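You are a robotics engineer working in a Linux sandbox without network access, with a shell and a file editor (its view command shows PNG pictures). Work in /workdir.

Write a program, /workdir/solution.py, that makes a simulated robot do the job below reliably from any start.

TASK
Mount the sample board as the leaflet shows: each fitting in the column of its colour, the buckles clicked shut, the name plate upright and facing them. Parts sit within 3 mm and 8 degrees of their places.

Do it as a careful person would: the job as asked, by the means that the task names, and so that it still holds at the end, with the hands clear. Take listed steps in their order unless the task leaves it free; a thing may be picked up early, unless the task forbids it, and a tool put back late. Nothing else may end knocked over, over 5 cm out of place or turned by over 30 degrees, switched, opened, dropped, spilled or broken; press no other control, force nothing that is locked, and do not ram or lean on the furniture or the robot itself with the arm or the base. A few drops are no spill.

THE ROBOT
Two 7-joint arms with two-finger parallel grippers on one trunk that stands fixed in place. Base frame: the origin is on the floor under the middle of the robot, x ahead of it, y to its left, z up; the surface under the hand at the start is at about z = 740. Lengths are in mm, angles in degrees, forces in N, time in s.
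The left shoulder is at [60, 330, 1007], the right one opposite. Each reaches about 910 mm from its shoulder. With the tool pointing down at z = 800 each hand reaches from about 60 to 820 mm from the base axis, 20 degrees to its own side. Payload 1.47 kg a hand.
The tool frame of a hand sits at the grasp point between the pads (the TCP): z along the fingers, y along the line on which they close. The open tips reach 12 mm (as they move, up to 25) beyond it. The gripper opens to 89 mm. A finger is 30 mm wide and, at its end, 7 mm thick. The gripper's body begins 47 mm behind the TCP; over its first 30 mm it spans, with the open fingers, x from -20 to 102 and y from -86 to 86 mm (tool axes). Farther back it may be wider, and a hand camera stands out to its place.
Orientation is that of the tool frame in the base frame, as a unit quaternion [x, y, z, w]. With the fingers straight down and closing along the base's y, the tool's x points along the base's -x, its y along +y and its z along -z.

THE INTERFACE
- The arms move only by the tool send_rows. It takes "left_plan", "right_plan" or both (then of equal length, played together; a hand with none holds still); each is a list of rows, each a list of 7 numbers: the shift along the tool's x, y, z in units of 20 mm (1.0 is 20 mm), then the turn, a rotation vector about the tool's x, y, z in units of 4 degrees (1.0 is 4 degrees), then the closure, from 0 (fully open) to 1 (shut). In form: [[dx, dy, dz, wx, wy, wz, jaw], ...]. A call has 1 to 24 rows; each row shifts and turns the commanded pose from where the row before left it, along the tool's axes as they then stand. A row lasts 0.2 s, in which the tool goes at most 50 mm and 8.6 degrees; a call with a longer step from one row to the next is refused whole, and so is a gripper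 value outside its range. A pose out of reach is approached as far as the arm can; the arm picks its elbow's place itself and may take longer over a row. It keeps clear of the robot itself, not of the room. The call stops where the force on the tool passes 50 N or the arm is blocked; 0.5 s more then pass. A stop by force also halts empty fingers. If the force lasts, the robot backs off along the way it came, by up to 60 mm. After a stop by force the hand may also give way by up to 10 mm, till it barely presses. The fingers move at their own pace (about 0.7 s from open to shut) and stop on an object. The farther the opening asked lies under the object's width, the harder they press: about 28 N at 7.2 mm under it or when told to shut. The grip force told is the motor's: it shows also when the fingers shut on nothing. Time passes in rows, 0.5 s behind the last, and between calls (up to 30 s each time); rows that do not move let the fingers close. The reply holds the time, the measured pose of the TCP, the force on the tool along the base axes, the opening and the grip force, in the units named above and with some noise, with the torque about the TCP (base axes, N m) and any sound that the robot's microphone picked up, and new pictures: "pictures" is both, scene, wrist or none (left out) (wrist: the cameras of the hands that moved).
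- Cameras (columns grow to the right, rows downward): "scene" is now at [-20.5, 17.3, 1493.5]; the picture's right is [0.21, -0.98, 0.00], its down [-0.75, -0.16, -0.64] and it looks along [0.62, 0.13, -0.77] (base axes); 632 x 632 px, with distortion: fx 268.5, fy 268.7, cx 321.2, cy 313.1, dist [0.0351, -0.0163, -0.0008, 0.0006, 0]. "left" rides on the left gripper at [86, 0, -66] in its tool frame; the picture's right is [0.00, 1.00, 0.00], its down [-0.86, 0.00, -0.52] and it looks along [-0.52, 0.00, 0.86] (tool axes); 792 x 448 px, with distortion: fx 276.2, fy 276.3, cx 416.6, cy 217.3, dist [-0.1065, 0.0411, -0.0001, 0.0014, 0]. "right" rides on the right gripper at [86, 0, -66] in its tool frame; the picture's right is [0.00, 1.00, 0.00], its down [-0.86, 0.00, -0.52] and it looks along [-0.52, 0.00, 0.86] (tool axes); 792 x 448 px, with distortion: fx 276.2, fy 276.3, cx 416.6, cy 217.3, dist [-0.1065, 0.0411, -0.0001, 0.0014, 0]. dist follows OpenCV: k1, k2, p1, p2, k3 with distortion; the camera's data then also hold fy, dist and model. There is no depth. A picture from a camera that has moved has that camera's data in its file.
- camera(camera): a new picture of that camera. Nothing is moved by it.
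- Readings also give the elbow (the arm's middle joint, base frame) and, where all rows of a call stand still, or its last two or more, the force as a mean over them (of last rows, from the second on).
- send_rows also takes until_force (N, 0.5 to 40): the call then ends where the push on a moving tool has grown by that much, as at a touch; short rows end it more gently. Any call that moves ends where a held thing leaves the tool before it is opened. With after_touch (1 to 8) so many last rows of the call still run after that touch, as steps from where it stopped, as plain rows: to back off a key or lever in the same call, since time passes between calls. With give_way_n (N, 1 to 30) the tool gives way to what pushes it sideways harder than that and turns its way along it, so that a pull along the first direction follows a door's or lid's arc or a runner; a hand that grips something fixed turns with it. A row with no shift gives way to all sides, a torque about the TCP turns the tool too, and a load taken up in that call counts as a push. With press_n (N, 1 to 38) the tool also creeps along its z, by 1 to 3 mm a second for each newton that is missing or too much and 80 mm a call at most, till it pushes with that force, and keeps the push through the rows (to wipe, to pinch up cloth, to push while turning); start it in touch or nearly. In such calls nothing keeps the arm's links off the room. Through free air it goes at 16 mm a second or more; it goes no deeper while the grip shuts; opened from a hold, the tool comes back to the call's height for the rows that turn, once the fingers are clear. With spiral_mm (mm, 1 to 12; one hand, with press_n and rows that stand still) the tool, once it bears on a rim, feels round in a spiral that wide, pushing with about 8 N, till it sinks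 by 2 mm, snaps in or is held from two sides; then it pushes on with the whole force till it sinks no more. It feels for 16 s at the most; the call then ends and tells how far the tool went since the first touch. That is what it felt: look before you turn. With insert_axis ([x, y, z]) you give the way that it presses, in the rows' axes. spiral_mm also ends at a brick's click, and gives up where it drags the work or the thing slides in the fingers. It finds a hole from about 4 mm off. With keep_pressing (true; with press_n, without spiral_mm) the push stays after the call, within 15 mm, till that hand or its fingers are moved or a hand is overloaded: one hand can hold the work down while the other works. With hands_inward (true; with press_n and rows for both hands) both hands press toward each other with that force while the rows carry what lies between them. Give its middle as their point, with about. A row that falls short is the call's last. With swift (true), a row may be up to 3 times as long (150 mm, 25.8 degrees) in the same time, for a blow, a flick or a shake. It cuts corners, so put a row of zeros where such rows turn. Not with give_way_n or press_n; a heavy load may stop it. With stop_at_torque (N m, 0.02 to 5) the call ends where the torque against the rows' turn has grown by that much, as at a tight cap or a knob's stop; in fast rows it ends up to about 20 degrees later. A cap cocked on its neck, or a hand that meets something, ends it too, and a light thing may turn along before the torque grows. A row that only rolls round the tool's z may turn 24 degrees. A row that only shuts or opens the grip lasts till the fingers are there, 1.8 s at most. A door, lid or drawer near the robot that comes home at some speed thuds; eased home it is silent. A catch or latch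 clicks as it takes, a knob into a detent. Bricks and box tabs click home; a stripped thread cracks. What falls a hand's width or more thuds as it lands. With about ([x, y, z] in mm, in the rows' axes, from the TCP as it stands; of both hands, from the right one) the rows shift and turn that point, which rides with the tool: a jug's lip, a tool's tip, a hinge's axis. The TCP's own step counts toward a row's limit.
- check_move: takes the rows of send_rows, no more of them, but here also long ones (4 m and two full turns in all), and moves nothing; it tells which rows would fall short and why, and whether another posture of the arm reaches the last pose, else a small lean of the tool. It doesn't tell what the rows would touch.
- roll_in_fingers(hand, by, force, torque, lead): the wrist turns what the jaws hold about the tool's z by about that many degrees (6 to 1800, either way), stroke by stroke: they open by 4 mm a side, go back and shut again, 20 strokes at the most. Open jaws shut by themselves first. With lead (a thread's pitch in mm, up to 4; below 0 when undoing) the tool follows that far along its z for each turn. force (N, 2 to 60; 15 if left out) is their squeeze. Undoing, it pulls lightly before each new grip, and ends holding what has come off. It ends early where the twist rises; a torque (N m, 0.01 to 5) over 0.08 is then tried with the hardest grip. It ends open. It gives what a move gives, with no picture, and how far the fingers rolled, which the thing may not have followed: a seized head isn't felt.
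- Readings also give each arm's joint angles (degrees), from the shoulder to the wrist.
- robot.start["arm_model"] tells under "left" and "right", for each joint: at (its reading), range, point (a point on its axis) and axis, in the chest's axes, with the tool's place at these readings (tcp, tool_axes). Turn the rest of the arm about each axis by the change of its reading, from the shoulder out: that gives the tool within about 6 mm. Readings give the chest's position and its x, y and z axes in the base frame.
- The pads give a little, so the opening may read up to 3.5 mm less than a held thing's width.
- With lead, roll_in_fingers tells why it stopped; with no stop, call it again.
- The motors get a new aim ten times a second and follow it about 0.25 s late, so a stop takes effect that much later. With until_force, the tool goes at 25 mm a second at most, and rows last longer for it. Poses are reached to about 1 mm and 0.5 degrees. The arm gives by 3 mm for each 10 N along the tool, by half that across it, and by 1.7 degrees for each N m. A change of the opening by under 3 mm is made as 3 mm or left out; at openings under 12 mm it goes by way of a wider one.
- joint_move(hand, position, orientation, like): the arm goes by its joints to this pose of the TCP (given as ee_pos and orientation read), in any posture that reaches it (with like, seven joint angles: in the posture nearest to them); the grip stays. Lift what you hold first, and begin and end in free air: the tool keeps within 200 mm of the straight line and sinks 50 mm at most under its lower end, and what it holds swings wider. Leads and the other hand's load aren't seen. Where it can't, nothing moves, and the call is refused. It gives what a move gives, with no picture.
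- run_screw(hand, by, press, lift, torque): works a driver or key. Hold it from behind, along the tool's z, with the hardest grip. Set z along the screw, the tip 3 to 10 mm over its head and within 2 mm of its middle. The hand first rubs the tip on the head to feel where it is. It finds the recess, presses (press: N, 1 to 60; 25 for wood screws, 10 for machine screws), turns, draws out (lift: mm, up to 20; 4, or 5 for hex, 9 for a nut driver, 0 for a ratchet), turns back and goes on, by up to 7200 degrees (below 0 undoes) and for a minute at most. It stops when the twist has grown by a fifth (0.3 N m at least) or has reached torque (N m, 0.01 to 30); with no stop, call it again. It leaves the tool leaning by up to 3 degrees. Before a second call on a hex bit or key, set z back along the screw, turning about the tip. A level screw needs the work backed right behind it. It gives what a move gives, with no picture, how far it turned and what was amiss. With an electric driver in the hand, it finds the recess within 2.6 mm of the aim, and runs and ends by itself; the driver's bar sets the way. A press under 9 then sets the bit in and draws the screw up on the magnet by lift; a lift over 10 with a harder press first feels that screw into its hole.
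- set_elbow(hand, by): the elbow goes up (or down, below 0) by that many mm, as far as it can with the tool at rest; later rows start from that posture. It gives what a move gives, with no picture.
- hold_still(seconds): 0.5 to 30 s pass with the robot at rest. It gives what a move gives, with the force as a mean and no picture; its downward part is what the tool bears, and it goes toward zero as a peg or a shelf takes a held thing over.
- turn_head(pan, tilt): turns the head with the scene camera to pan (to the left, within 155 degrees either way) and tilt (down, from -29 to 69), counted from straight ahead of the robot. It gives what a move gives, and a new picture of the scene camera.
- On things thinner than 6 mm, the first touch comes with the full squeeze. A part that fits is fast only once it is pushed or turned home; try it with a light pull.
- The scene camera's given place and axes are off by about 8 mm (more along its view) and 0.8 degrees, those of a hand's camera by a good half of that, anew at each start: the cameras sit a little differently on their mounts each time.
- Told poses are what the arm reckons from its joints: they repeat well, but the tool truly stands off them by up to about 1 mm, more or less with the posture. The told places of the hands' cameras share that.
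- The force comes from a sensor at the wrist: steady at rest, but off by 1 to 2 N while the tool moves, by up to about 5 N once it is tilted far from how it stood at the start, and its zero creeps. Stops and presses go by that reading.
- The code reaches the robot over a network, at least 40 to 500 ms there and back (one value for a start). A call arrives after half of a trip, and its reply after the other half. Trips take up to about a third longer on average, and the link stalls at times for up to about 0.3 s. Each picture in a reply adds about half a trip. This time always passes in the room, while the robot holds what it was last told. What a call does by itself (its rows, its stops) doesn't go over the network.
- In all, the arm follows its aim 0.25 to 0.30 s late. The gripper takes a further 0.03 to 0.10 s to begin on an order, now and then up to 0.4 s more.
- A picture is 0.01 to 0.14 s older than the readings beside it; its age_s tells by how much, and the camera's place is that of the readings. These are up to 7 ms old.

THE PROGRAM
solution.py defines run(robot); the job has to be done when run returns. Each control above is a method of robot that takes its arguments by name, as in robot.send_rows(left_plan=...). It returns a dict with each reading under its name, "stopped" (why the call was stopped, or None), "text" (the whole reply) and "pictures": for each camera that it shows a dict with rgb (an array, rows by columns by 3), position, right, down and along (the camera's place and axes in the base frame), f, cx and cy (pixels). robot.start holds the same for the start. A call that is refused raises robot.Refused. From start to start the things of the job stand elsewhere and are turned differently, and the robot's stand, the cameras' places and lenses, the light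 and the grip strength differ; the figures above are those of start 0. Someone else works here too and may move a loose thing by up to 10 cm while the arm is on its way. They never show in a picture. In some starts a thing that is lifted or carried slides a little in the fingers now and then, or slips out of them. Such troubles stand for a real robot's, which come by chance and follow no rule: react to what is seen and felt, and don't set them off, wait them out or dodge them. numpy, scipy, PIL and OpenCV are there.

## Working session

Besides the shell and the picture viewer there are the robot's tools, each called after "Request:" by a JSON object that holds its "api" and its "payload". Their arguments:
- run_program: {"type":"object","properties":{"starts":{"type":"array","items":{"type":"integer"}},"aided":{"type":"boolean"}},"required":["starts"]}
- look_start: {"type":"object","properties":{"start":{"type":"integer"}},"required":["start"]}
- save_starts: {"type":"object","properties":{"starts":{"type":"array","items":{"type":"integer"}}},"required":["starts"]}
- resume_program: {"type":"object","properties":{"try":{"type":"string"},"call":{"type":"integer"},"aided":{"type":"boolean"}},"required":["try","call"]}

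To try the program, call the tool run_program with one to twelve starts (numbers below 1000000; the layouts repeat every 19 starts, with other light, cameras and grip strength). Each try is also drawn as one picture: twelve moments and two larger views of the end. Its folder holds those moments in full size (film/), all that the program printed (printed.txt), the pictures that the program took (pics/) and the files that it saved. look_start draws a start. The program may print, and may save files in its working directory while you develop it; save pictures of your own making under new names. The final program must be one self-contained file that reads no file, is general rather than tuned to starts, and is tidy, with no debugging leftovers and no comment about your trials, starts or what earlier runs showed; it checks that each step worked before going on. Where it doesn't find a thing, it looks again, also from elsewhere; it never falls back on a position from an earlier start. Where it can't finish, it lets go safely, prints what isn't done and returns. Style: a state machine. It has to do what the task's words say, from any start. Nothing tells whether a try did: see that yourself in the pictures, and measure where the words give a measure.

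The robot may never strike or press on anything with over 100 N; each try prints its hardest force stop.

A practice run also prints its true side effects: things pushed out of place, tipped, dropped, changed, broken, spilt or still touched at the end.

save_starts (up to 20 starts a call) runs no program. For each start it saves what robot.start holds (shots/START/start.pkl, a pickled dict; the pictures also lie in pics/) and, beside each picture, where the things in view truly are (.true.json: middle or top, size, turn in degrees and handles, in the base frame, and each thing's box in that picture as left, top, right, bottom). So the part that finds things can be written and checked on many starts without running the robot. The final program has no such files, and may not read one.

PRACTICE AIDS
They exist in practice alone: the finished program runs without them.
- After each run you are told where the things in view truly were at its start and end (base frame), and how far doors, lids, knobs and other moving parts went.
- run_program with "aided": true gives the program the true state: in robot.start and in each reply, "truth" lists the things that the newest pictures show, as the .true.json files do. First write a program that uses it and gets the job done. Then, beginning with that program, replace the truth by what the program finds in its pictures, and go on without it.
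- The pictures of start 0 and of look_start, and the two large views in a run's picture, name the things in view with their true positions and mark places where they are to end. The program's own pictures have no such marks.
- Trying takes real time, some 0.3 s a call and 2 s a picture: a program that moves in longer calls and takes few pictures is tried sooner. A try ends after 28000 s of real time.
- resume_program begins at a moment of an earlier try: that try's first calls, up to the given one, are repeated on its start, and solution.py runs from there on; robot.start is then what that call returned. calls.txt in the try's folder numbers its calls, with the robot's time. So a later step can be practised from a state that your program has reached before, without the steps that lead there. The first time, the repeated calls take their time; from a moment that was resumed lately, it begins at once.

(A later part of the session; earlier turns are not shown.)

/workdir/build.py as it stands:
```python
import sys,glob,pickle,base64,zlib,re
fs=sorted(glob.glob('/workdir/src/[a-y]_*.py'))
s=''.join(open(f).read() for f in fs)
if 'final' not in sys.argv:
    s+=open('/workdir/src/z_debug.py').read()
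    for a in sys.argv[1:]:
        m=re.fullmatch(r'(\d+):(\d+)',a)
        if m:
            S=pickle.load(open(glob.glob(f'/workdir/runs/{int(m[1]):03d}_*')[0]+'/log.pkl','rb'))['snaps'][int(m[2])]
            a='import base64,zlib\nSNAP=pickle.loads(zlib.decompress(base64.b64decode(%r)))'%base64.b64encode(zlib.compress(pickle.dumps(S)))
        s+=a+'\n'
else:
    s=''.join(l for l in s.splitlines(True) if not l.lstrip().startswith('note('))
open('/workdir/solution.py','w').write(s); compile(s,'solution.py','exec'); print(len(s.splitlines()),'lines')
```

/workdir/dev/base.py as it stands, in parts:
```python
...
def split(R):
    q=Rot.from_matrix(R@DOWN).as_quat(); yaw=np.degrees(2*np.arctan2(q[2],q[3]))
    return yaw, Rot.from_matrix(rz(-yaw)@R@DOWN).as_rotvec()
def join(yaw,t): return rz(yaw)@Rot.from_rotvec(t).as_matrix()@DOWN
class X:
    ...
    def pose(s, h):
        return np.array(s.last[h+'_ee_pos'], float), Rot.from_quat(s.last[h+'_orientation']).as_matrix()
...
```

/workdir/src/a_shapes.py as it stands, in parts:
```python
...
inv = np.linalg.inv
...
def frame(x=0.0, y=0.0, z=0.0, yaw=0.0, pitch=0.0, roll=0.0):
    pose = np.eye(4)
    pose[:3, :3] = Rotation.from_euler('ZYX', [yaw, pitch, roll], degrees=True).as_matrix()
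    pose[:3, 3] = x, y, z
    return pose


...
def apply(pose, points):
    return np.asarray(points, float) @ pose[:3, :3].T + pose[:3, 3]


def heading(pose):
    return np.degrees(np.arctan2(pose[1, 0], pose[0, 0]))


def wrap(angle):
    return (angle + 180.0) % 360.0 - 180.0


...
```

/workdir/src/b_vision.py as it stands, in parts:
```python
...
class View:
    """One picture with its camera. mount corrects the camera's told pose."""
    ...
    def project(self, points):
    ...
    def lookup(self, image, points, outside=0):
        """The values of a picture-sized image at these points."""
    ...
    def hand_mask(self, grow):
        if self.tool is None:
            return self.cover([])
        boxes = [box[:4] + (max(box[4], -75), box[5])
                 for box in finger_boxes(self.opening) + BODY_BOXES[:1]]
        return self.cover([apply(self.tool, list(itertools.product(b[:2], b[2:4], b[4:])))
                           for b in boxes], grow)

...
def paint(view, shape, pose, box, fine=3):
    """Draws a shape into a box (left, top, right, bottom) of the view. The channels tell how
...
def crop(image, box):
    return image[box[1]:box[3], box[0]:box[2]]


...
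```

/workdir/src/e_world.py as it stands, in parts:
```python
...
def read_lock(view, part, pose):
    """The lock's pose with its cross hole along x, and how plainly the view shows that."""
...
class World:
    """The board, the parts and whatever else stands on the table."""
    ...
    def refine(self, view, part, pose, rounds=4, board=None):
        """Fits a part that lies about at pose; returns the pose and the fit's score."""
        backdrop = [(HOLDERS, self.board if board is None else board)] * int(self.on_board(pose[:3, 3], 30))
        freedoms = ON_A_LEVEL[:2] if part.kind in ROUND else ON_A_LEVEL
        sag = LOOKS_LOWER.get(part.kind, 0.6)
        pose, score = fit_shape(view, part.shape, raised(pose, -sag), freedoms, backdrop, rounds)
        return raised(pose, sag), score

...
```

```bash
cd /workdir; cut -c1-200 runs/012_start2/printed.txt | grep -v "^ *$" | grep -v "board \[" | head -190
```

```text
    STOP 3 send_rows stopped in row 6 (right hand): the arm was blocked (forearm on something outside); the commanded pose is now the measured one
[0-4] t=10 cpu=0.0 clear_arms  left J=[-13, -43, -2, 156, -2, 68, -158]
[4-4] t=10 cpu=0.9 find_board  left J=[-13, -43, -2, 156, -2, 68, -158]
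[4-35] t=72 cpu=5.0 calibrate  left J=[-13, -43, -2, 156, -2, 67, -158]
[35-57] t=117 cpu=3.4 survey  left J=[-13, 55, 4, 37, -3, 88, -164]
    left [-1.44 -4.61 -0.31  0.05  0.03  0.5 ] 0.385
    right [ 2.81  4.97 -0.03 -0.06  0.32 -0.42] 0.196
    name plate [ 568.28 -397.27  740.     94.86] 0.906 0.0
    white barrel lock [ 751.92 -289.1   740.     84.3 ] 0.924 0.51
    purple barrel lock [422.41 -86.23 740.   -37.  ] 0.914 0.206
    orange barrel lock [ 597.17 -156.6   740.    167.13] 0.732 0.18
    white cord end [529.87 596.68 740.     0.  ] 0.763 0.0
    purple cord end [ 625.73 -256.91  740.      0.  ] 1.01 0.0
    orange cord end [ 495.71 -278.7   740.      0.  ] 0.971 0.0
    white strap ring [ 820.81  428.86  740.   -108.22] 0.898 0.0
    purple strap ring [459.05 483.34 740.   -17.66] 0.988 0.0
    orange strap ring [559.25 280.82 740.   -44.3 ] 0.985 0.0
    white strap slider [ 571.42 -208.62  740.    167.71] 0.827 0.0
    purple strap slider [753.96 313.12 740.     3.78] 0.924 0.0
    orange strap slider [618.7  343.39 740.    42.72] 0.977 0.0
    white buckle housing [436.97 411.31 740.    -4.21] 0.991 0.0
    purple buckle housing [ 728.6  -135.24  740.    -25.  ] 0.96 0.0
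    orange buckle housing [595.28 477.4  740.    10.68] 1.04 0.0
    white buckle prong [459.76 300.44 740.    -7.49] 0.896 0.0
    purple buckle prong [ 457.77 -218.05  740.     28.73] 0.73 0.0
    orange buckle prong [ 570.34 -301.87  740.     24.65] 0.91 0.0
[57-60] t=127 cpu=0.6 find_front name plate left J=[-13, -43, -2, 156, -2, 67, -158]
[60-62] t=131 cpu=0.8 approach name plate right J=[-8, 17, 0, 117, 0, 46, -13]
    plan RELAY [ 520. -170.  740.] cost 9.922 gripyaw 270 pitch 0 open 22.0 facing 1369.504 [ 567.97 -397.58  740.      0.      0.    -85.01]
    grasped 9.9 10.0 [ 0.03 -0.3   0.   -0.   -0.   -0.18] [ 0.13 -0.22  0.68 -0.12  0.11 -0.18] [0.3 0.1 0.2]
[62-66] t=138 cpu=0.0 grasp name plate right J=[-8, 24, 0, 119, 0, 37, -12]
[66-70] t=143 cpu=0.0 carry name plate right J=[19, 20, 0, 125, 0, 36, -70]
[70-73] t=147 cpu=0.0 set_down name plate right J=[19, 17, 0, 124, 0, 38, -71]
[73-77] t=155 cpu=0.6 approach name plate left J=[46, 50, 2, 63, -2, 67, -42]
    plan mounts cost 1.92 gripyaw 90 pitch 0 open 22.0 facing 1369.504 [ 520.53 -169.72  740.      0.      0.      0.14]
    grasped 9.9 10.0 [ 0.22  0.   -0.   -0.    0.    0.19] [ 0.27 -0.28 -0.03 -0.08  0.08  0.19] [ 0.1 -0.2  0. ]
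[77-81] t=162 cpu=0.0 grasp name plate left J=[46, 55, 2, 66, -2, 60, -42]
[81-85] t=167 cpu=0.0 carry name plate left J=[21, 58, 2, 55, -2, 67, -67]
    seated (0, 0) [-0.03 -0.25  0.77 -0.01  0.05 -0.08] [ 0.3 -0.2  0.7] 9.9
[85-90] t=174 cpu=0.1 seat name plate left J=[21, 58, 2, 54, -2, 69, -67]
    verify [ 0.27 -0.15 -0.    0.    0.    0.14] 0.821 0.99
[90-92] t=177 cpu=0.1 verify name plate left J=[21, 56, 2, 52, -2, 71, -67]
[92-96] t=185 cpu=0.1 approach white barrel lock right J=[3, 54, 0, 56, 0, 70, -81]
    plan mounts cost 1.055 gripyaw 180 pitch 0 open 28.0 facing 0.675 [ 751.97 -289.18  740.      0.      0.     83.26]
[96-98] t=187 cpu=0.0 grasp white barrel lock right J=[3, 56, 1, 59, 0, 65, -80]
[98-102] t=191 cpu=0.2 approach white barrel lock right J=[2, 55, 3, 55, -3, 70, -94]
    plan mounts cost 1.21 gripyaw 195 pitch 0 open 28.0 facing 0.677 [ 752.08 -288.95  740.      0.      0.     83.02]
    grasped 16.1 16 [-0.34 -0.05  0.   -0.   -0.    0.  ] [-0.28 -0.05 -0.5  -0.25  0.06  0.17] [0.4 0.1 0.4]
[102-106] t=197 cpu=0.0 grasp white barrel lock right J=[3, 59, 1, 59, -1, 62, -94]
[106-110] t=204 cpu=0.0 carry white barrel lock right J=[27, 59, 2, 54, -2, 67, -166]
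    seated (0, 0) [ 0.25 -0.13  7.43  0.13  0.14 -0.1 ] [-0.1 -0.3  0.3] 16.1
    seated (1.1, 0) [ 0.11 -0.44  6.64  0.13  0.14 -0.1 ] [ 0.  -0.2  0.4] 16.1
    seated (-1.1, 0) [ 0.49 -0.12  7.83  0.13  0.14 -0.1 ] [0.1 0.  0.8] 16.1
    seated (0, 1.1) [ 0.34 -0.09  8.03  0.13  0.14 -0.1 ] [ 0.3 -0.2  1. ] 16.1
    seated (0, -1.1) [ 0.06 -0.27  6.83  0.13  0.14 -0.1 ] [-0.1 -0.4  0.4] 16.1
    seated (1.1, 1.1) [ 0.6  -0.    7.84  0.14  0.03 -0.1 ] [ 0.4 -0.1  0.7] 16.1
    seated (-1.1, 1.1) [ 0.58 -0.08  7.83  0.13  0.14 -0.1 ] [ 0.3 -0.2  0.6] 16.1
    seated (-1.1, -1.1) [ 0.5   0.14  7.83  0.13  0.14 -0.1 ] [ 0.1 -0.2  0.8] 16.1
    seated (1.1, -1.1) [ 0.12  0.12  5.93  0.13  0.14 -0.1 ] [ 0.2 -0.3  0.4] 16.1
    seated (2.3, 0) [ 0.87 -0.72  5.94  0.13  0.14 -0.1 ] [ 0.2 -0.5  0.7] 16.1
    seated (-2.3, 0) [ 0.23 -0.34  7.82  0.13  0.14 -0.1 ] [ 0.1 -0.1  0.4] 16.1
[110-144] t=242 cpu=0.1 seat white barrel lock right J=[26, 60, 4, 52, -3, 67, -166]
[144-144] t=242 cpu=0.9 put_aside white barrel lock right J=[26, 60, 4, 52, -3, 67, -166]
[144-148] t=248 cpu=0.0 carry white barrel lock right J=[32, 42, 3, 86, -3, 52, -160]
[148-151] t=252 cpu=0.0 set_down white barrel lock right J=[32, 40, 4, 86, -3, 54, -160]
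[151-155] t=260 cpu=0.4 approach white barrel lock left J=[30, 33, 1, 92, -1, 55, -149]
    plan mounts cost 0.539 gripyaw 180 pitch 0 open 28.0 facing 0.847 [581.86  25.87 756.     0.     0.   177.52]
    grasped 16.1 16 [ 0.01  0.25 -0.   -0.   -0.   -0.  ] [ 0.44  0.23 -0.12  0.    0.11  0.08] [ 0.2 -0.3  0.2]
[155-159] t=267 cpu=0.0 grasp white barrel lock left J=[29, 38, 2, 94, -2, 49, -151]
[159-163] t=274 cpu=0.0 carry white barrel lock left J=[27, 61, 3, 51, -3, 69, -150]
    seated (0, 0) [ 0.31 -0.58 -0.41  0.21 -0.1  -0.05] [-0.1 -0.2  0.2] 16.1
[163-168] t=281 cpu=0.0 seat white barrel lock left J=[27, 60, 3, 51, -3, 70, -150]
    verify [ 0.06  0.51 -0.   -0.    0.    0.  ] 0.855 0.898
[168-170] t=284 cpu=0.1 verify white barrel lock left J=[27, 59, 3, 49, -3, 72, -150]
[170-177] t=295 cpu=0.5 approach purple barrel lock left J=[50, 23, -1, 107, 0, 50, -1]
    plan mounts cost 0.796 gripyaw 180 pitch 0 open 28.0 facing 0.731 [421.33 -85.13 740.     0.     0.   -50.31]
    grasped 16.1 16 [-0.18 -0.15 -0.    0.    0.    0.  ] [-0.33  0.03 -0.32  0.2   0.16  0.15] [ 0.1 -0.2 -0.1]
[177-181] t=301 cpu=0.0 grasp purple barrel lock left J=[49, 31, 0, 109, 0, 40, -1]
[181-185] t=309 cpu=0.0 carry purple barrel lock left J=[19, 48, 3, 73, -2, 58, -157]
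    seated (0, 0) [ 0.18 -0.29  5.53 -0.19  0.03  0.22] [ 0.  -0.4  0.1] 16.1
    seated (1.1, 0) [ 0.48 -0.38 -0.17 -0.19  0.03  0.22] [-0.1 -0.2  1.5] 16.1
[185-193] t=318 cpu=0.1 seat purple barrel lock left J=[19, 48, 3, 73, -3, 60, -157]
    verify [ 0.17  0.51 -0.   -0.   -0.   -0.  ] 0.672 0.903
[193-195] t=320 cpu=0.1 verify purple barrel lock left J=[19, 46, 4, 72, -3, 62, -157]
[195-199] t=330 cpu=0.8 approach orange barrel lock right J=[18, 26, 0, 104, 0, 51, 39]
    plan RELAY [ 580. -110.  740.] cost 8.601 gripyaw 0 pitch 0 open 28.0 facing 0.825 [ 595.46 -155.61  740.      0.      0.    158.35]
    grasped 15.5 16 [ 0.1   0.24  0.   -0.    0.   -0.  ] [-0.16  0.11 -0.5   0.32 -0.18 -0.14] [ 0.1 -0.1  0.1]
[199-203] t=337 cpu=0.0 grasp orange barrel lock right J=[18, 32, 0, 106, 0, 41, 40]
[203-207] t=346 cpu=0.0 carry orange barrel lock right J=[21, 32, 2, 105, -2, 43, -156]
[207-210] t=350 cpu=0.0 set_down orange barrel lock right J=[21, 30, 3, 105, -2, 45, -156]
[210-214] t=358 cpu=0.4 approach orange barrel lock left J=[39, 51, 2, 62, -2, 67, -139]
    plan mounts cost 0.91 gripyaw 0 pitch 0 open 28.0 facing 0.825 [ 580.3  -110.04  740.      0.      0.      0.14]
    grasped 15.5 16 [ 0.   -0.16  0.    0.    0.    0.  ] [ 0.   -0.16 -0.12  0.    0.   -0.14] [ 0.2 -0.3 -0.1]
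[214-218] t=365 cpu=0.0 grasp orange barrel lock left J=[39, 56, 3, 65, -3, 59, -138]
[218-222] t=370 cpu=0.0 carry orange barrel lock left J=[12, 42, 1, 84, -1, 54, -166]
    seated (0, 0) [ 0.49  0.08 -0.34  0.07 -0.09 -0.17] [-0.3 -0.2  1.4] 15.5
[222-227] t=376 cpu=0.1 seat orange barrel lock left J=[12, 42, 2, 83, -1, 55, -166]
    verify [ 0.26  0.1  -0.   -0.    0.   -0.  ] 0.684 0.982
[227-229] t=378 cpu=0.1 verify orange barrel lock left J=[12, 40, 2, 82, -1, 58, -166]
[229-232] t=388 cpu=0.9 approach white cord end left J=[-26, 22, -4, 110, 2, 48, 149]
    plan RELAY [565. 115. 756.] cost 9.874 gripyaw 0 pitch 0 open 27.7 facing 0.0 [530.33 597.72 740.     0.     0.     0.  ]
    grasped 15.5 15.7 [-0.    0.08 -0.   -0.   -0.    0.  ] [-0.03  0.08  0.59  0.   -0.11  0.11] [ 0.1 -0.5  0. ]
[232-236] t=394 cpu=0.0 grasp white cord end left J=[-28, 30, -2, 112, 2, 38, 149]
[236-240] t=404 cpu=0.0 carry white cord end left J=[22, 29, 2, 109, -1, 42, -156]
[240-243] t=408 cpu=0.0 set_down white cord end left J=[21, 27, 2, 109, -1, 44, -156]
[243-247] t=417 cpu=0.2 approach white cord end right J=[40, 48, 2, 66, -1, 65, -64]
    plan mounts cost 1.156 gripyaw -75 pitch 0 open 27.7 facing 0.0 [565.12 115.78 756.     0.     0.     0.46]
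    grasped 15.5 15.7 [ 0.32  0.09  0.    0.    0.   -0.  ] [ 0.28  0.02  0.3  -0.14 -0.18  0.14] [ 0.2 -0.1  0.2]
[247-251] t=423 cpu=0.0 grasp white cord end right J=[40, 53, 2, 69, -2, 58, -63]
[251-255] t=430 cpu=0.0 carry white cord end right J=[24, 54, 1, 64, -1, 62, -140]
    seated (0, 0) [-0.61 -0.78  9.33 -0.18 -0.03  0.31] [-0.4 -0.6  0.1] 15.5
    seated (1.1, 0) [ 0.06 -1.06  8.44 -0.18 -0.03  0.2 ] [-0.1 -1.8 -0.5] 15.5
    seated (-1.1, 0) [-0.57 -0.1  11.03 -0.18 -0.03  0.31] [-0.5 -0.3  0.1] 15.5
    seated (0, 1.1) [-0.09 -0.55 12.53 -0.18 -0.03  0.31] [-0.1 -0.6  0.2] 15.5
    seated (0, -1.1) [-0.13 -0.22  9.34 -0.07 -0.05  0.31] [ 0.  -0.1 -0.2] 15.5
    seated (1.1, 1.1) [ 0.38 -0.53 12.53 -0.18 -0.03  0.31] [ 0.2 -0.7  0.1] 15.5
    seated (-1.1, 1.1) [ 0.05 -0.27 13.63 -0.18 -0.03  0.31] [ 0.  -0.3  0.5] 15.5
    seated (-1.1, -1.1) [-0.39  0.06 10.33 -0.17  0.08  0.31] [-1.6 -0.4  0.2] 15.5
    seated (1.1, -1.1) [-0.06 -0.2  -0.26 -0.07 -0.05  0.31] [ 0.  -0.1  0.7] 15.5
[255-284] t=467 cpu=0.1 seat white cord end right J=[23, 52, 2, 65, -2, 62, -140]
    verify [ 0.15  0.28 -0.    0.    0.    0.  ] 0.963 0.96
[284-286] t=469 cpu=0.1 verify white cord end right J=[23, 51, 3, 64, -2, 65, -140]
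[286-289] t=474 cpu=0.9 approach purple cord end right J=[6, 27, 2, 102, -1, 51, -172]
    plan RELAY [ 550. -140.  740.] cost 11.745 gripyaw 0 pitch 0 open 27.7 facing 0.0 [ 625.9  -256.57  740.      0.      0.      0.  ]
    grasped 15.5 15.7 [ 0.    0.32 -0.    0.    0.    0.  ] [ 0.1   0.37  0.4  -0.11 -0.11 -0.11] [ 0.2 -0.1  0.7]
[289-293] t=480 cpu=0.0 grasp purple cord end right J=[4, 35, 4, 104, -4, 42, -170]
[293-297] t=486 cpu=0.0 carry purple cord end right J=[20, 27, 1, 116, -1, 37, -158]
[297-300] t=490 cpu=0.0 set_down purple cord end right J=[19, 25, 2, 116, -1, 40, -158]
[300-304] t=498 cpu=0.3 approach purple cord end left J=[43, 50, 2, 64, -2, 66, -150]
    plan mounts cost 3.745 gripyaw -15 pitch 0 open 27.7 facing 0.0 [ 550.39 -139.44  740.      0.      0.      0.34]
    grasped 14.9 15.7 [-0.05 -0.19 -0.    0.    0.   -0.  ] [-0.19 -0.16  0.29 -0.01 -0.11  0.07] [ 0.3 -0.3 -0.2]
[304-308] t=504 cpu=0.0 grasp purple cord end left J=[42, 55, 2, 67, -2, 58, -150]
[308-312] t=511 cpu=0.0 carry purple cord end left J=[24, 53, 1, 65, -1, 62, -155]
    seated (0, 0) [ 0.38 -0.28 -0.5   0.19  0.05  0.15] [-0.5  0.   1.4] 14.9
[312-317] t=519 cpu=0.0 seat purple cord end left J=[25, 53, 0, 65, 0, 62, -155]
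    verify [ 0.47 -0.34 -0.    0.    0.   -0.  ] 0.907 0.978
[317-319] t=521 cpu=0.1 verify purple cord end left J=[25, 52, 0, 64, 0, 65, -155]
[319-323] t=528 cpu=0.7 approach orange cord end right J=[3, 5, 4, 133, 0, 42, -173]
    plan RELAY [ 565. -125.  740.] cost 9.072 gripyaw 0 pitch 0 open 27.7 facing 0.0 [ 495.79 -278.98  740.      0.      0.      0.  ]
    grasped 15.2 15.7 [-0.   -0.02  0.    0.    0.   -0.  ] [ 0.11 -0.02  0.5   0.    0.   -0.11] [0.  0.  0.1]
[323-327] t=534 cpu=0.0 grasp orange cord end right J=[6, 15, 1, 136, 0, 29, -173]
[327-331] t=540 cpu=0.0 carry orange cord end right J=[20, 30, 2, 111, -2, 40, -157]
[331-334] t=545 cpu=0.0 set_down orange cord end right J=[20, 28, 2, 110, -2, 42, -157]
[334-338] t=556 cpu=0.3 approach orange cord end left J=[43, 50, -2, 63, 2, 67, 146]
    plan mounts cost 1.585 gripyaw -75 pitch 0 open 27.7 facing 0.0 [ 565.61 -125.17  740.      0.      0.      0.  ]
    grasped 14.9 15.7 [-0.15 -0.04  0.   -0.    0.    0.  ] [-0.21  0.37  1.29 -0.09  0.07 -0.21] [ 0.  -0.4 -0.5]
[338-342] t=563 cpu=0.0 grasp orange cord end left J=[43, 56, -2, 66, 2, 58, 146]
[342-346] t=571 cpu=0.0 carry orange cord end left J=[18, 45, -1, 79, 1, 56, 151]
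    seated (0, 0) [ 0.2  -0.02 -0.27 -0.01  0.09 -0.12] [ 0.  -0.4  0. ] 14.9
[346-351] t=578 cpu=0.0 seat orange cord end left J=[18, 44, -2, 79, 2, 57, 151]
    verify [ 0.66  0.01 -0.    0.    0.    0.  ] 0.928 0.993
[351-353] t=580 cpu=0.1 verify orange cord end left J=[18, 43, -2, 78, 2, 59, 151]
[353-356] t=587 cpu=0.5 approach white strap ring left J=[-10, 58, 2, 55, 10, 50, -33]
    plan RELAY [565. 115. 756.] cost 42.34 gripyaw 270 pitch 20 open 41.33 facing 0.0 [ 821.09  428.27  740.     -0.     -0.   -107.63]
    grasped 29.1 29.33 [ 0.05  0.16 -0.   -0.   -0.   -0.02] [-0.31  0.29  0.28 -0.05 -0.04 -0.02] [-0.4 -0.5 -0.1]
[356-360] t=593 cpu=0.0 grasp white strap ring left J=[-10, 64, 0, 57, 13, 42, -35]
[360-364] t=602 cpu=0.0 carry white strap ring left J=[18, 42, 3, 85, 5, 72, -162]
[364-367] t=606 cpu=0.0 set_down white strap ring left J=[18, 40, 4, 84, 5, 74, -161]
[367-370] t=611 cpu=0.3 approach white strap ring left J=[24, 24, 0, 107, 0, 50, -66]
    plan mounts cost 0.634 gripyaw 0 pitch 0 open 59.0 facing 0.0 [566.74 114.7  756.     0.     0.    89.97]
    grasped 46.8 47.0 [ 0.15 -0.    0.    0.   -0.   -0.3 ] [ 0.06  0.1  -0.21 -0.   -0.16 -0.3 ] [ 0.2 -0.4 -0.4]
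[370-374] t=617 cpu=0.0 grasp white strap ring left J=[23, 30, 0, 109, 0, 41, -67]
[374-378] t=626 cpu=0.0 carry white strap ring left J=[30, 52, 3, 69, -3, 59, -147]
    seated (0, 0) [ 0.19 -0.18 -0.54 -0.12  0.01 -0.07] [ 0.  -0.3 -0.1] 46.8
[378-383] t=632 cpu=0.0 seat white strap ring left J=[30, 51, 4, 69, -3, 61, -147]
    verify [ 0.41  0.11 -0.   -0.    0.    0.07] 0.877 0.874
[383-385] t=634 cpu=0.1 verify white strap ring left J=[29, 49, 4, 68, -3, 63, -147]
[385-388] t=642 cpu=0.4 approach purple strap ring left J=[-12, 2, -9, 136, 0, 41, 141]
    plan mounts cost 2.207 gripyaw 0 pitch 0 open 53.0 facing 0.0 [458.43 483.34 740.     0.     0.   -18.18]
    grasped 40.9 41.0 [0.08 0.26 0.   0.   0.   0.12] [-0.13  0.31 -0.49 -0.02 -0.11  0.12] [ 0.  -0.5 -0.2]
[388-392] t=648 cpu=0.0 grasp purple strap ring left J=[-13, 14, -8, 139, 4, 27, 137]
[392-396] t=660 cpu=0.0 carry purple strap ring left J=[23, 42, 2, 87, -2, 52, -154]
    seated (0, 0) [ 0.5  -0.35 -0.54  0.07 -0.09 -0.23] [ 0.2 -0.3  0.2] 40.9
[396-401] t=667 cpu=0.0 seat purple strap ring left J=[22, 40, 2, 86, -2, 53, -154]
    verify [ 0.23 -0.32 -0.   -0.    0.   -0.5 ] 0.821 0.911
[401-403] t=668 cpu=0.1 verify purple strap ring left J=[22, 39, 3, 86, -2, 55, -154]
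[403-406] t=677 cpu=0.4 approach orange strap ring left J=[6, 15, -1, 120, 0, 45, 140]
    plan mounts cost 2.258 gripyaw 0 pitch 0 open 46.0 facing 0.0 [560.45 280.56 740.     0.     0.   -43.86]
    grasped 34.1 34.0 [-0.16 -0.16 -0.    0.   -0.   -0.19] [ 0.03 -0.44 -0.07  0.26  0.02 -0.19] [ 0.1 -0.3 -0.7]
[406-410] t=683 cpu=0.0 grasp orange strap ring left J=[7, 24, -2, 122, 1, 34, 141]
[410-414] t=695 cpu=0.0 carry orange strap ring left J=[16, 36, 0, 97, 0, 48, -163]
    seated (0, 0) [-0.18 -0.06 -0.63  0.09 -0.02  0.17] [-0.2 -0.4 -0.1] 34.1
[414-419] t=702 cpu=0.0 seat orange strap ring left J=[16, 34, 1, 96, -1, 49, -163]
    verify [-0.12  0.03  0.   -0.    0.   -0.04] 0.869 0.969
[419-421] t=704 cpu=0.1 verify orange strap ring left J=[15, 33, 1, 96, -1, 52, -163]
[421-425] t=712 cpu=0.2 approach white strap slider right J=[11, 19, 2, 114, -1, 48, -154]
    plan mounts cost 1.534 gripyaw 180 pitch 0 open 58.0 facing 0.0 [ 571.77 -209.41  740.      0.      0.    167.99]
    grasped 46.5 46.0 [-0.03 -0.15  0.    0.    0.   -0.04] [-0.27 -0.09  0.27  0.01  0.11 -0.04] [0.1 0.  0. ]
[425-429] t=718 cpu=0.0 grasp white strap slider right J=[11, 28, 3, 116, -2, 37, -153]
[429-433] t=725 cpu=0.0 carry white strap slider right J=[29, 39, 1, 90, -1, 51, -150]
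```

View /workdir/runs/012_start2/film.png

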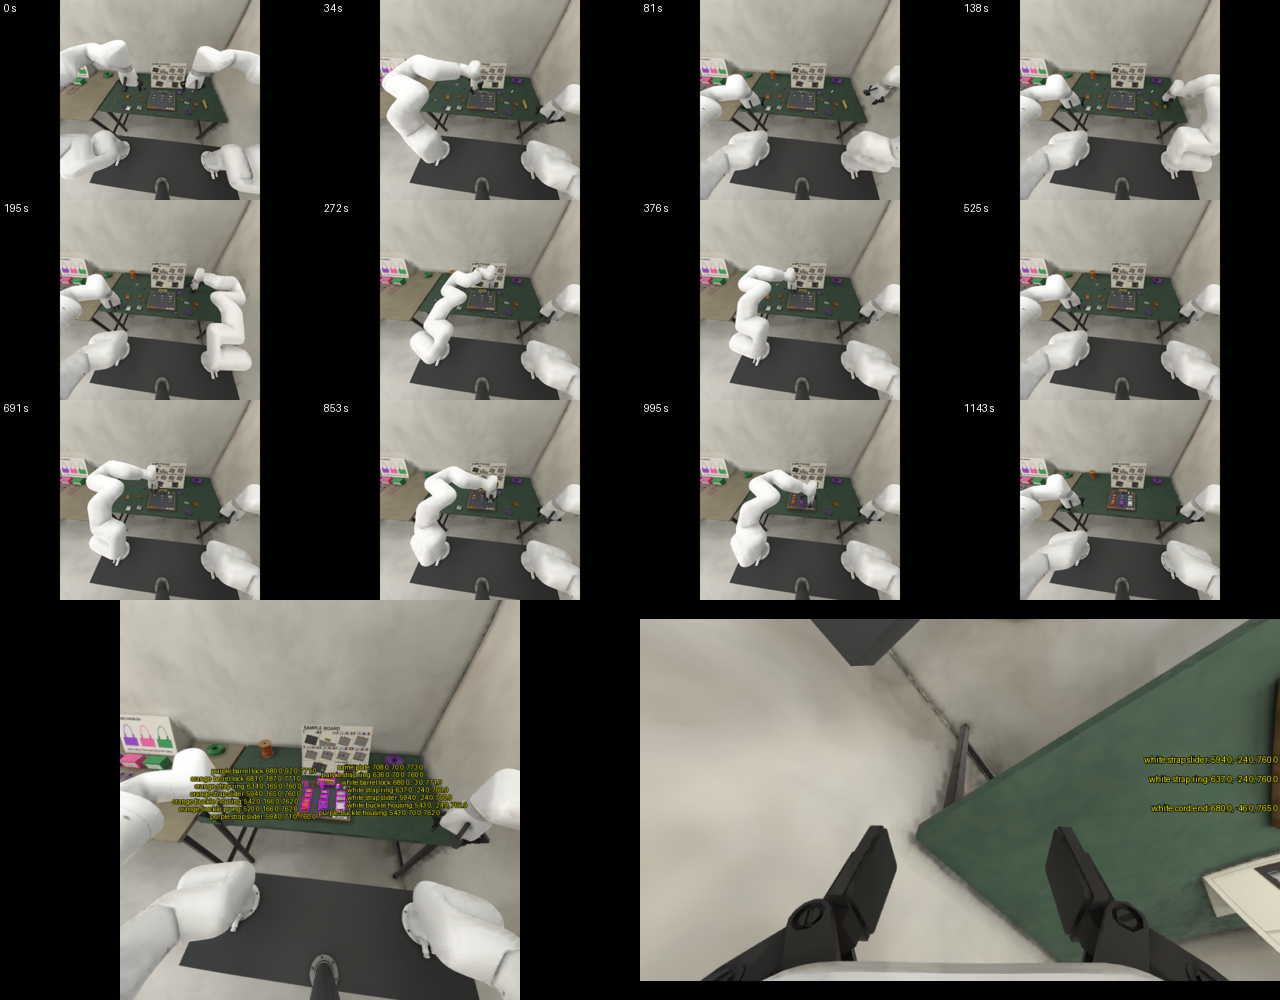

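```bash
cd /workdir && cat > dev/lg.py <<'EOF'
import sys,glob,json,pickle,time
exec(''.join(open(f).read() for f in sorted(glob.glob('/workdir/src/[a-g]_*.py'))))
np.set_printoptions(precision=2,suppress=True,linewidth=200)
def note(*a): print(*a)
def rundir(n):
    n=str(n); r,_,s=n.partition('.')
    return glob.glob(f'/workdir/runs/{int(r):03d}_start'+(s or '*'))[0]
def loadlog(n):
    L=pickle.load(open(rundir(n)+'/log.pkl','rb'))
    fs=[f[:-4] for f in glob.glob(rundir(n)+'/pics/*.png') if '/000_' not in f and 'scene' not in f]
    fs.sort(key=lambda f:int(f.split('/')[-1].split('_')[0]))
    for e,f in zip(L['views'],fs[max(0,len(fs)-len(L['views'])):]): e['file']=f
    return L
def getview(e):
    b=e['file']
    p=json.load(open(b+'.json')); p['rgb']=cv2.imread(b+'.png')[...,::-1]
    v=View(p,e['mount'],e['tool'],e['opening']); v.told=e['told']; v.pose=v.told@e['mount']; return v
W0=World(); PART={p.name:p for p in W0.parts}
def truth(e,name):
    t=[t for t in e['truth'] or [] if t['name']==name]
    return (t[0]['centre'],t[0].get('yaw'),t[0].get('tilt')) if t else None
def overlay(v,things,c,half=60,z=3,label=''):
    c=np.clip(np.array(c).astype(int),half,v.size-half); box=np.r_[c-half,c+half]
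    big=cv2.resize(crop(v.rgb,box),None,fx=z,fy=z,interpolation=cv2.INTER_CUBIC)
    v2=View.__new__(View); v2.__dict__.update(v.__dict__); v2.focal=v.focal*z; v2.centre=(v.centre+.5)*z-.5
    for (S,P),col in zip(things,[(0,255,255),(255,0,0),(0,255,0),(255,255,0)]):
        s=paint(v2,S,P,box*z,1)[...,:3]@np.float32([1,.6,.3]); e=cv2.Laplacian(s,cv2.CV_32F)<-0.2
        big[e]=big[e]*0.45+np.array(col)*0.55
    big=np.ascontiguousarray(np.clip(big,0,255).astype(np.uint8)); cv2.putText(big,label,(2,12),0,0.45,(255,255,0),1)
    return big
def sheet(tiles,cols=4,out='v/a.png'):
    tiles=list(tiles)
    while len(tiles)%cols: tiles.append(tiles[0]*0)
    cv2.imwrite('/workdir/'+out,np.vstack([np.hstack(tiles[i:i+cols]) for i in range(0,len(tiles),cols)])[...,::-1])
EOF
python - <<'EOF'
s=open('/workdir/build.py').read()
s=s.replace("""m=re.fullmatch(r'(\\d+):(\\d+)',a)""","""m=re.fullmatch(r'(\\d+)\\.?(\\d*):(\\d+)',a)""").replace("""f'/workdir/runs/{int(m[1]):03d}_*')[0]+'/log.pkl','rb'))['snaps'][int(m[2])]""","""f'/workdir/runs/{int(m[1]):03d}_start'+(m[2] or '*'))[0]+'/log.pkl','rb'))['snaps'][int(m[3])]""")
open('/workdir/build.py','w').write(s)
EOF
cat > dev/t8.py <<'EOF'
exec(open('/workdir/dev/lg.py').read())
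tiles=[]
for r in ('12.2','12.1'):
  L=loadlog(r)
  for e in L['views']:
    if e['part']=='name plate':
        v=getview(e); p=e['parts']['name plate'][0]
        if p is None: p=e['tool']@e['held']
        tiles.append(overlay(v,[],v.project(apply(p,(0,0,16))),160,1,f"{r} {e['call']} {e['state']}"))
        print(e['call'],truth(e,'name plate'))
sheet(tiles,5)
EOF
python dev/t8.py
```

```text
60 ([568.0, -399.0, 756.0], 5.0, 0)
62 ([568.0, -399.0, 756.0], 5.0, 0)
66 ([568.0, -398.0, 756.0], 5.0, 1)
77 ([520.0, -170.0, 756.0], 90.0, 0)
81 ([521.0, -170.0, 756.0], 90.0, 0)
86 ([708.0, 71.0, 786.0], 90.0, 0)
92 ([708.0, 70.0, 773.0], 90.0, 0)
61 ([690.0, -488.0, 756.0], -84.0, 0)
63 ([690.0, -488.0, 756.0], -84.0, 0)
68 ([688.0, -488.0, 756.0], -83.0, 0)
74 ([658.0, -79.0, 787.0], -90.0, 0)
80 ([658.0, -80.0, 773.0], -90.0, 0)
```

View /workdir/v/a.png

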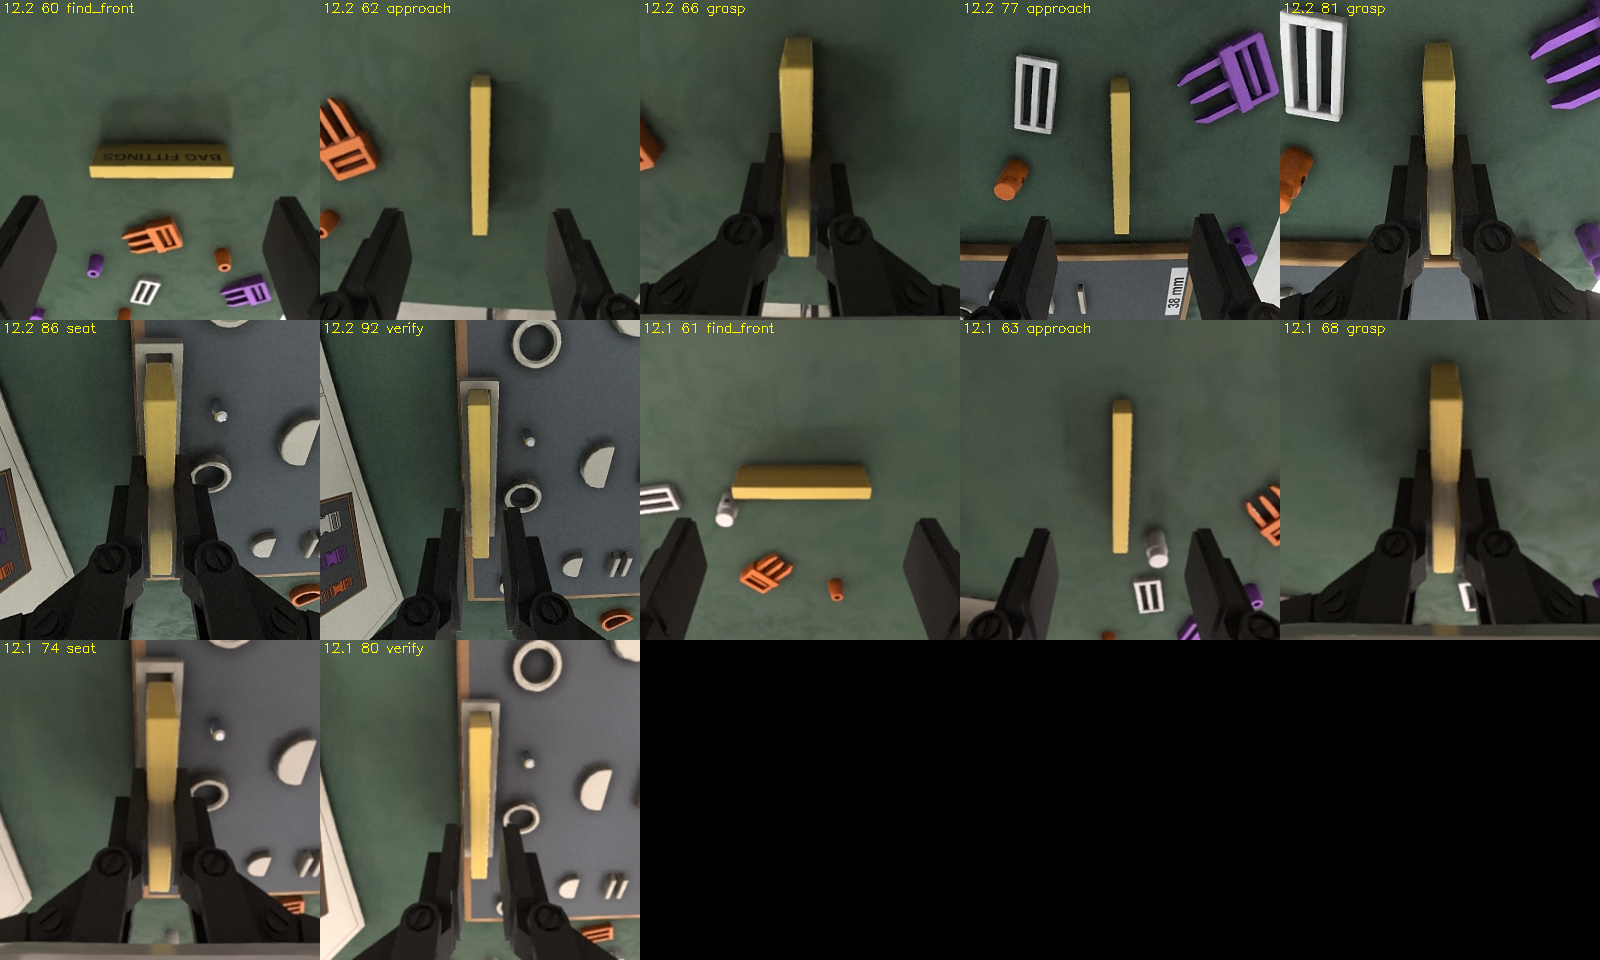

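```bash
cd /workdir && cat > dev/t8.py <<'EOF'
exec(open('/workdir/dev/lg.py').read())
tiles=[]; P=PART['name plate']
for r in ('12.2','12.1','7'):
  L=loadlog(r)
  for e in L['views']:
    t=truth(e,'name plate')
    if t is None or e['board'] is None: continue
    v=getview(e); p=frame(t[0][0],t[0][1],t[0][2]-16,t[1]+90)
    if abs(p[2,3]-757)<2: p[2,3]=756
    sight = apply(inv(p), v.pose[:3, 3]) - (0, 0, 16); side=np.sign(sight[0])
    y, z = np.meshgrid(np.arange(-48, 48.1, 0.5), np.arange(0, 32.1, 0.5))
    face = apply(p, np.dstack([np.full_like(y, 5 * side), y, z])); px=v.project(face)
    area = abs(cv2.contourArea(np.float32([px[0, 0], px[0, -1], px[-1, -1], px[-1, 0]])))*(88*16)/(96*32)
    if area<150 or not v.lookup(~v.hand_mask(3),face,False).all() or np.allclose(e['mount'],np.eye(4)): continue
    W0.board=e['board']; p,sc=W0.refine(v,P,p,5)
    face = apply(p, np.dstack([np.full_like(y, 5 * side), y, z])); px=v.project(face)
    im=cv2.remap(v.rgb,px.astype('f'),None,cv2.INTER_LINEAR)[::-1,::-1]
    light=im[::-1][16:49,8:-8,:2].sum(2)
    paper = (light[:3].mean(0) + light[-3:].mean(0)) / 2
    old=np.mean(1 - light[11:-11] / paper)
    band=light[10:-10].mean(0); band=gaussian_filter1d(band,1.5); rip=np.std(band/gaussian_filter1d(band,8)-1)
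    im=cv2.resize(np.clip(im,0,255).astype(np.uint8),None,fx=1.6,fy=1.6); im=np.vstack([im,np.zeros((16,im.shape[1],3),np.uint8)])
    cv2.putText(im,f'{r} {e["call"]} s{side:.0f} a{area:.0f} {old:.3f} r{rip:.3f}',(2,116),0,0.45,(255,255,0),1); tiles.append(im)
print(len(tiles)); sheet(tiles[:45],5)
EOF
python dev/t8.py
```

```text
34
```

View /workdir/v/a.png

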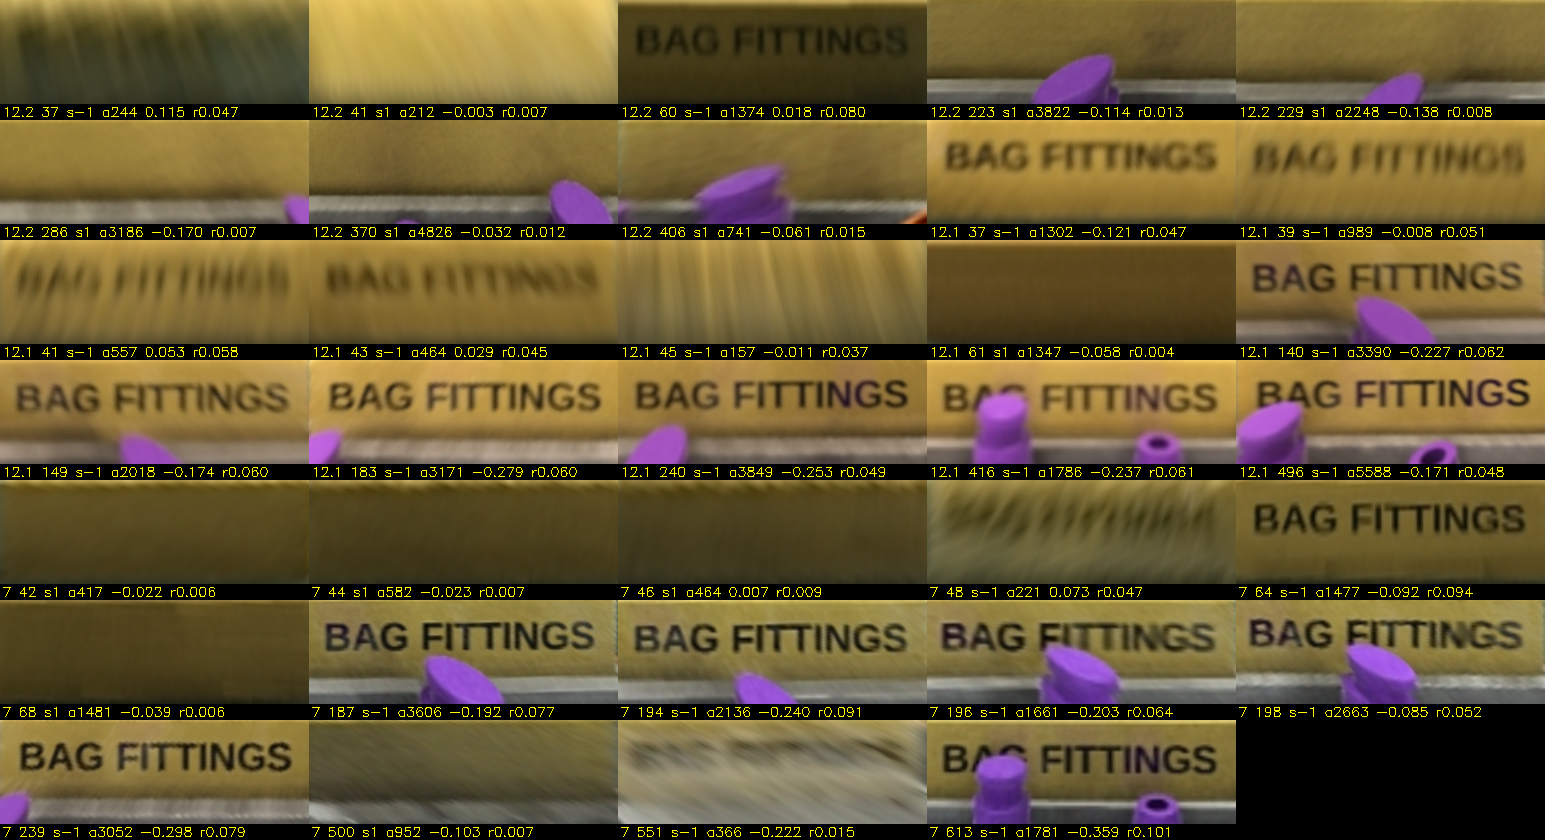

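```bash
cd /workdir && cat > dev/t8.py <<'EOF'
exec(open('/workdir/dev/lg.py').read())
tiles=[]
for r in ('12.2',):
  L=loadlog(r)
  for e in L['views']:
    if e['part'] and ('lock' in e['part'] or e['part']=='white cord end') and e['state'] in('approach','grasp','seat','verify'):
        v=getview(e); P=PART[e['part']]; p=e['parts'][e['part']][0]
        if p is None or e['state']=='grasp': p=e['tool']@e['held'] if e['held'] is not None else p
        t=truth(e,e['part'])
        W0.board=e['board']
        if e['state'] in('approach','verify'): p,sc=W0.refine(v,P,p,5)
        q,plain=read_lock(v,P,p)
        tiles.append(overlay(v,[(P.shape,p)] if e['state']!='approach' else [],v.project(apply(p,(0,0,16))),45,3,f"{e['call']} {e['state']} {e['hand']}"))
        print(e['call'],e['state'],e['part'],t,p[:3,3],'read',round(wrap(2*(heading(q)-t[1]-90))/2,1) if t else None,round(plain,2))
sheet(tiles,6)
EOF
python dev/t8.py
```

```text
96 approach white barrel lock ([752.0, -291.0, 755.0], -9.0, 0) [ 751.96 -289.18  740.  ] read 2.2 0.67
102 approach white barrel lock ([752.0, -291.0, 755.0], -9.0, 0) [ 752.07 -288.94  740.  ] read 2.0 0.68
106 grasp white barrel lock ([752.0, -291.0, 755.0], -9.0, 0) [ 752.08 -288.95  740.  ] read 6.1 1.45
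111 seat white barrel lock ([682.0, -1.0, 784.0], 89.0, 0) [679.98  -2.05 769.3 ] read -13.7 1.45
155 approach white barrel lock ([582.0, 26.0, 771.0], 89.0, 0) [581.72  25.84 756.  ] read -1.6 0.85
159 grasp white barrel lock ([582.0, 26.0, 771.0], 89.0, 0) [581.86  25.87 756.  ] read -6.5 1.5
164 seat white barrel lock ([681.0, -2.0, 785.0], 92.0, 0) [680.71  -1.76 769.7 ] read -0.0 1.5
170 verify white barrel lock ([680.0, -3.0, 771.0], 92.0, 0) [680.43  -2.83 756.  ] read -1.0 0.93
173 approach purple barrel lock ([421.0, -86.0, 755.0], -138.0, 0) [421.28 -85.4  740.  ] read 1.0 0.72
175 approach purple barrel lock ([421.0, -86.0, 755.0], -138.0, 0) [421.52 -85.34 740.  ] read -2.3 0.73
177 approach purple barrel lock ([421.0, -86.0, 755.0], -138.0, 0) [421.35 -85.14 740.  ] read -3.2 0.73
181 grasp purple barrel lock ([421.0, -85.0, 755.0], -138.0, 0) [421.33 -85.13 740.  ] read -1.2 1.51
186 seat purple barrel lock ([680.0, 94.0, 784.0], 93.0, 0) [679.85  93.66 769.  ] read -2.9 1.51
195 verify purple barrel lock ([680.0, 92.0, 771.0], 93.0, 0) [680.01  92.06 756.  ] read -0.6 0.94
199 approach orange barrel lock ([596.0, -157.0, 755.0], -104.0, 0) [ 595.47 -155.62  740.  ] read 0.7 0.67
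203 grasp orange barrel lock ([596.0, -155.0, 755.0], -104.0, 0) [ 595.46 -155.61  740.  ] read 8.3 1.43
214 approach orange barrel lock ([580.0, -110.0, 755.0], 98.0, 0) [ 580.3  -110.04  740.  ] read -4.7 0.72
218 grasp orange barrel lock ([580.0, -110.0, 755.0], 98.0, 0) [ 580.3  -110.04  740.  ] read -1.1 1.5
223 seat orange barrel lock ([679.0, 188.0, 784.0], 98.0, 0) [679.3 188.3 768.6] read -2.8 1.49
229 verify orange barrel lock ([681.0, 187.0, 771.0], 98.0, 0) [680.43 187.41 756.  ] read -1.6 0.94
232 approach white cord end ([530.0, 598.0, 749.0], 11.0, 0) [530.34 597.72 740.  ] read -9.5 0.04
236 grasp white cord end ([530.0, 598.0, 750.0], 10.0, 0) [530.33 597.72 740.  ] read 21.1 0.49
247 approach white cord end ([565.0, 115.0, 765.0], 11.0, 0) [565.13 115.78 756.  ] read -87.6 0.04
251 grasp white cord end ([566.0, 115.0, 766.0], 11.0, 0) [565.12 115.78 756.  ] read -87.4 0.08
256 seat white cord end ([682.0, -45.0, 784.0], 71.0, 1) [680.58 -45.12 775.  ] read -88.1 0.08
286 verify white cord end ([680.0, -46.0, 765.0], 70.0, 0) [679.81 -44.95 756.  ] read -86.2 0.05
```

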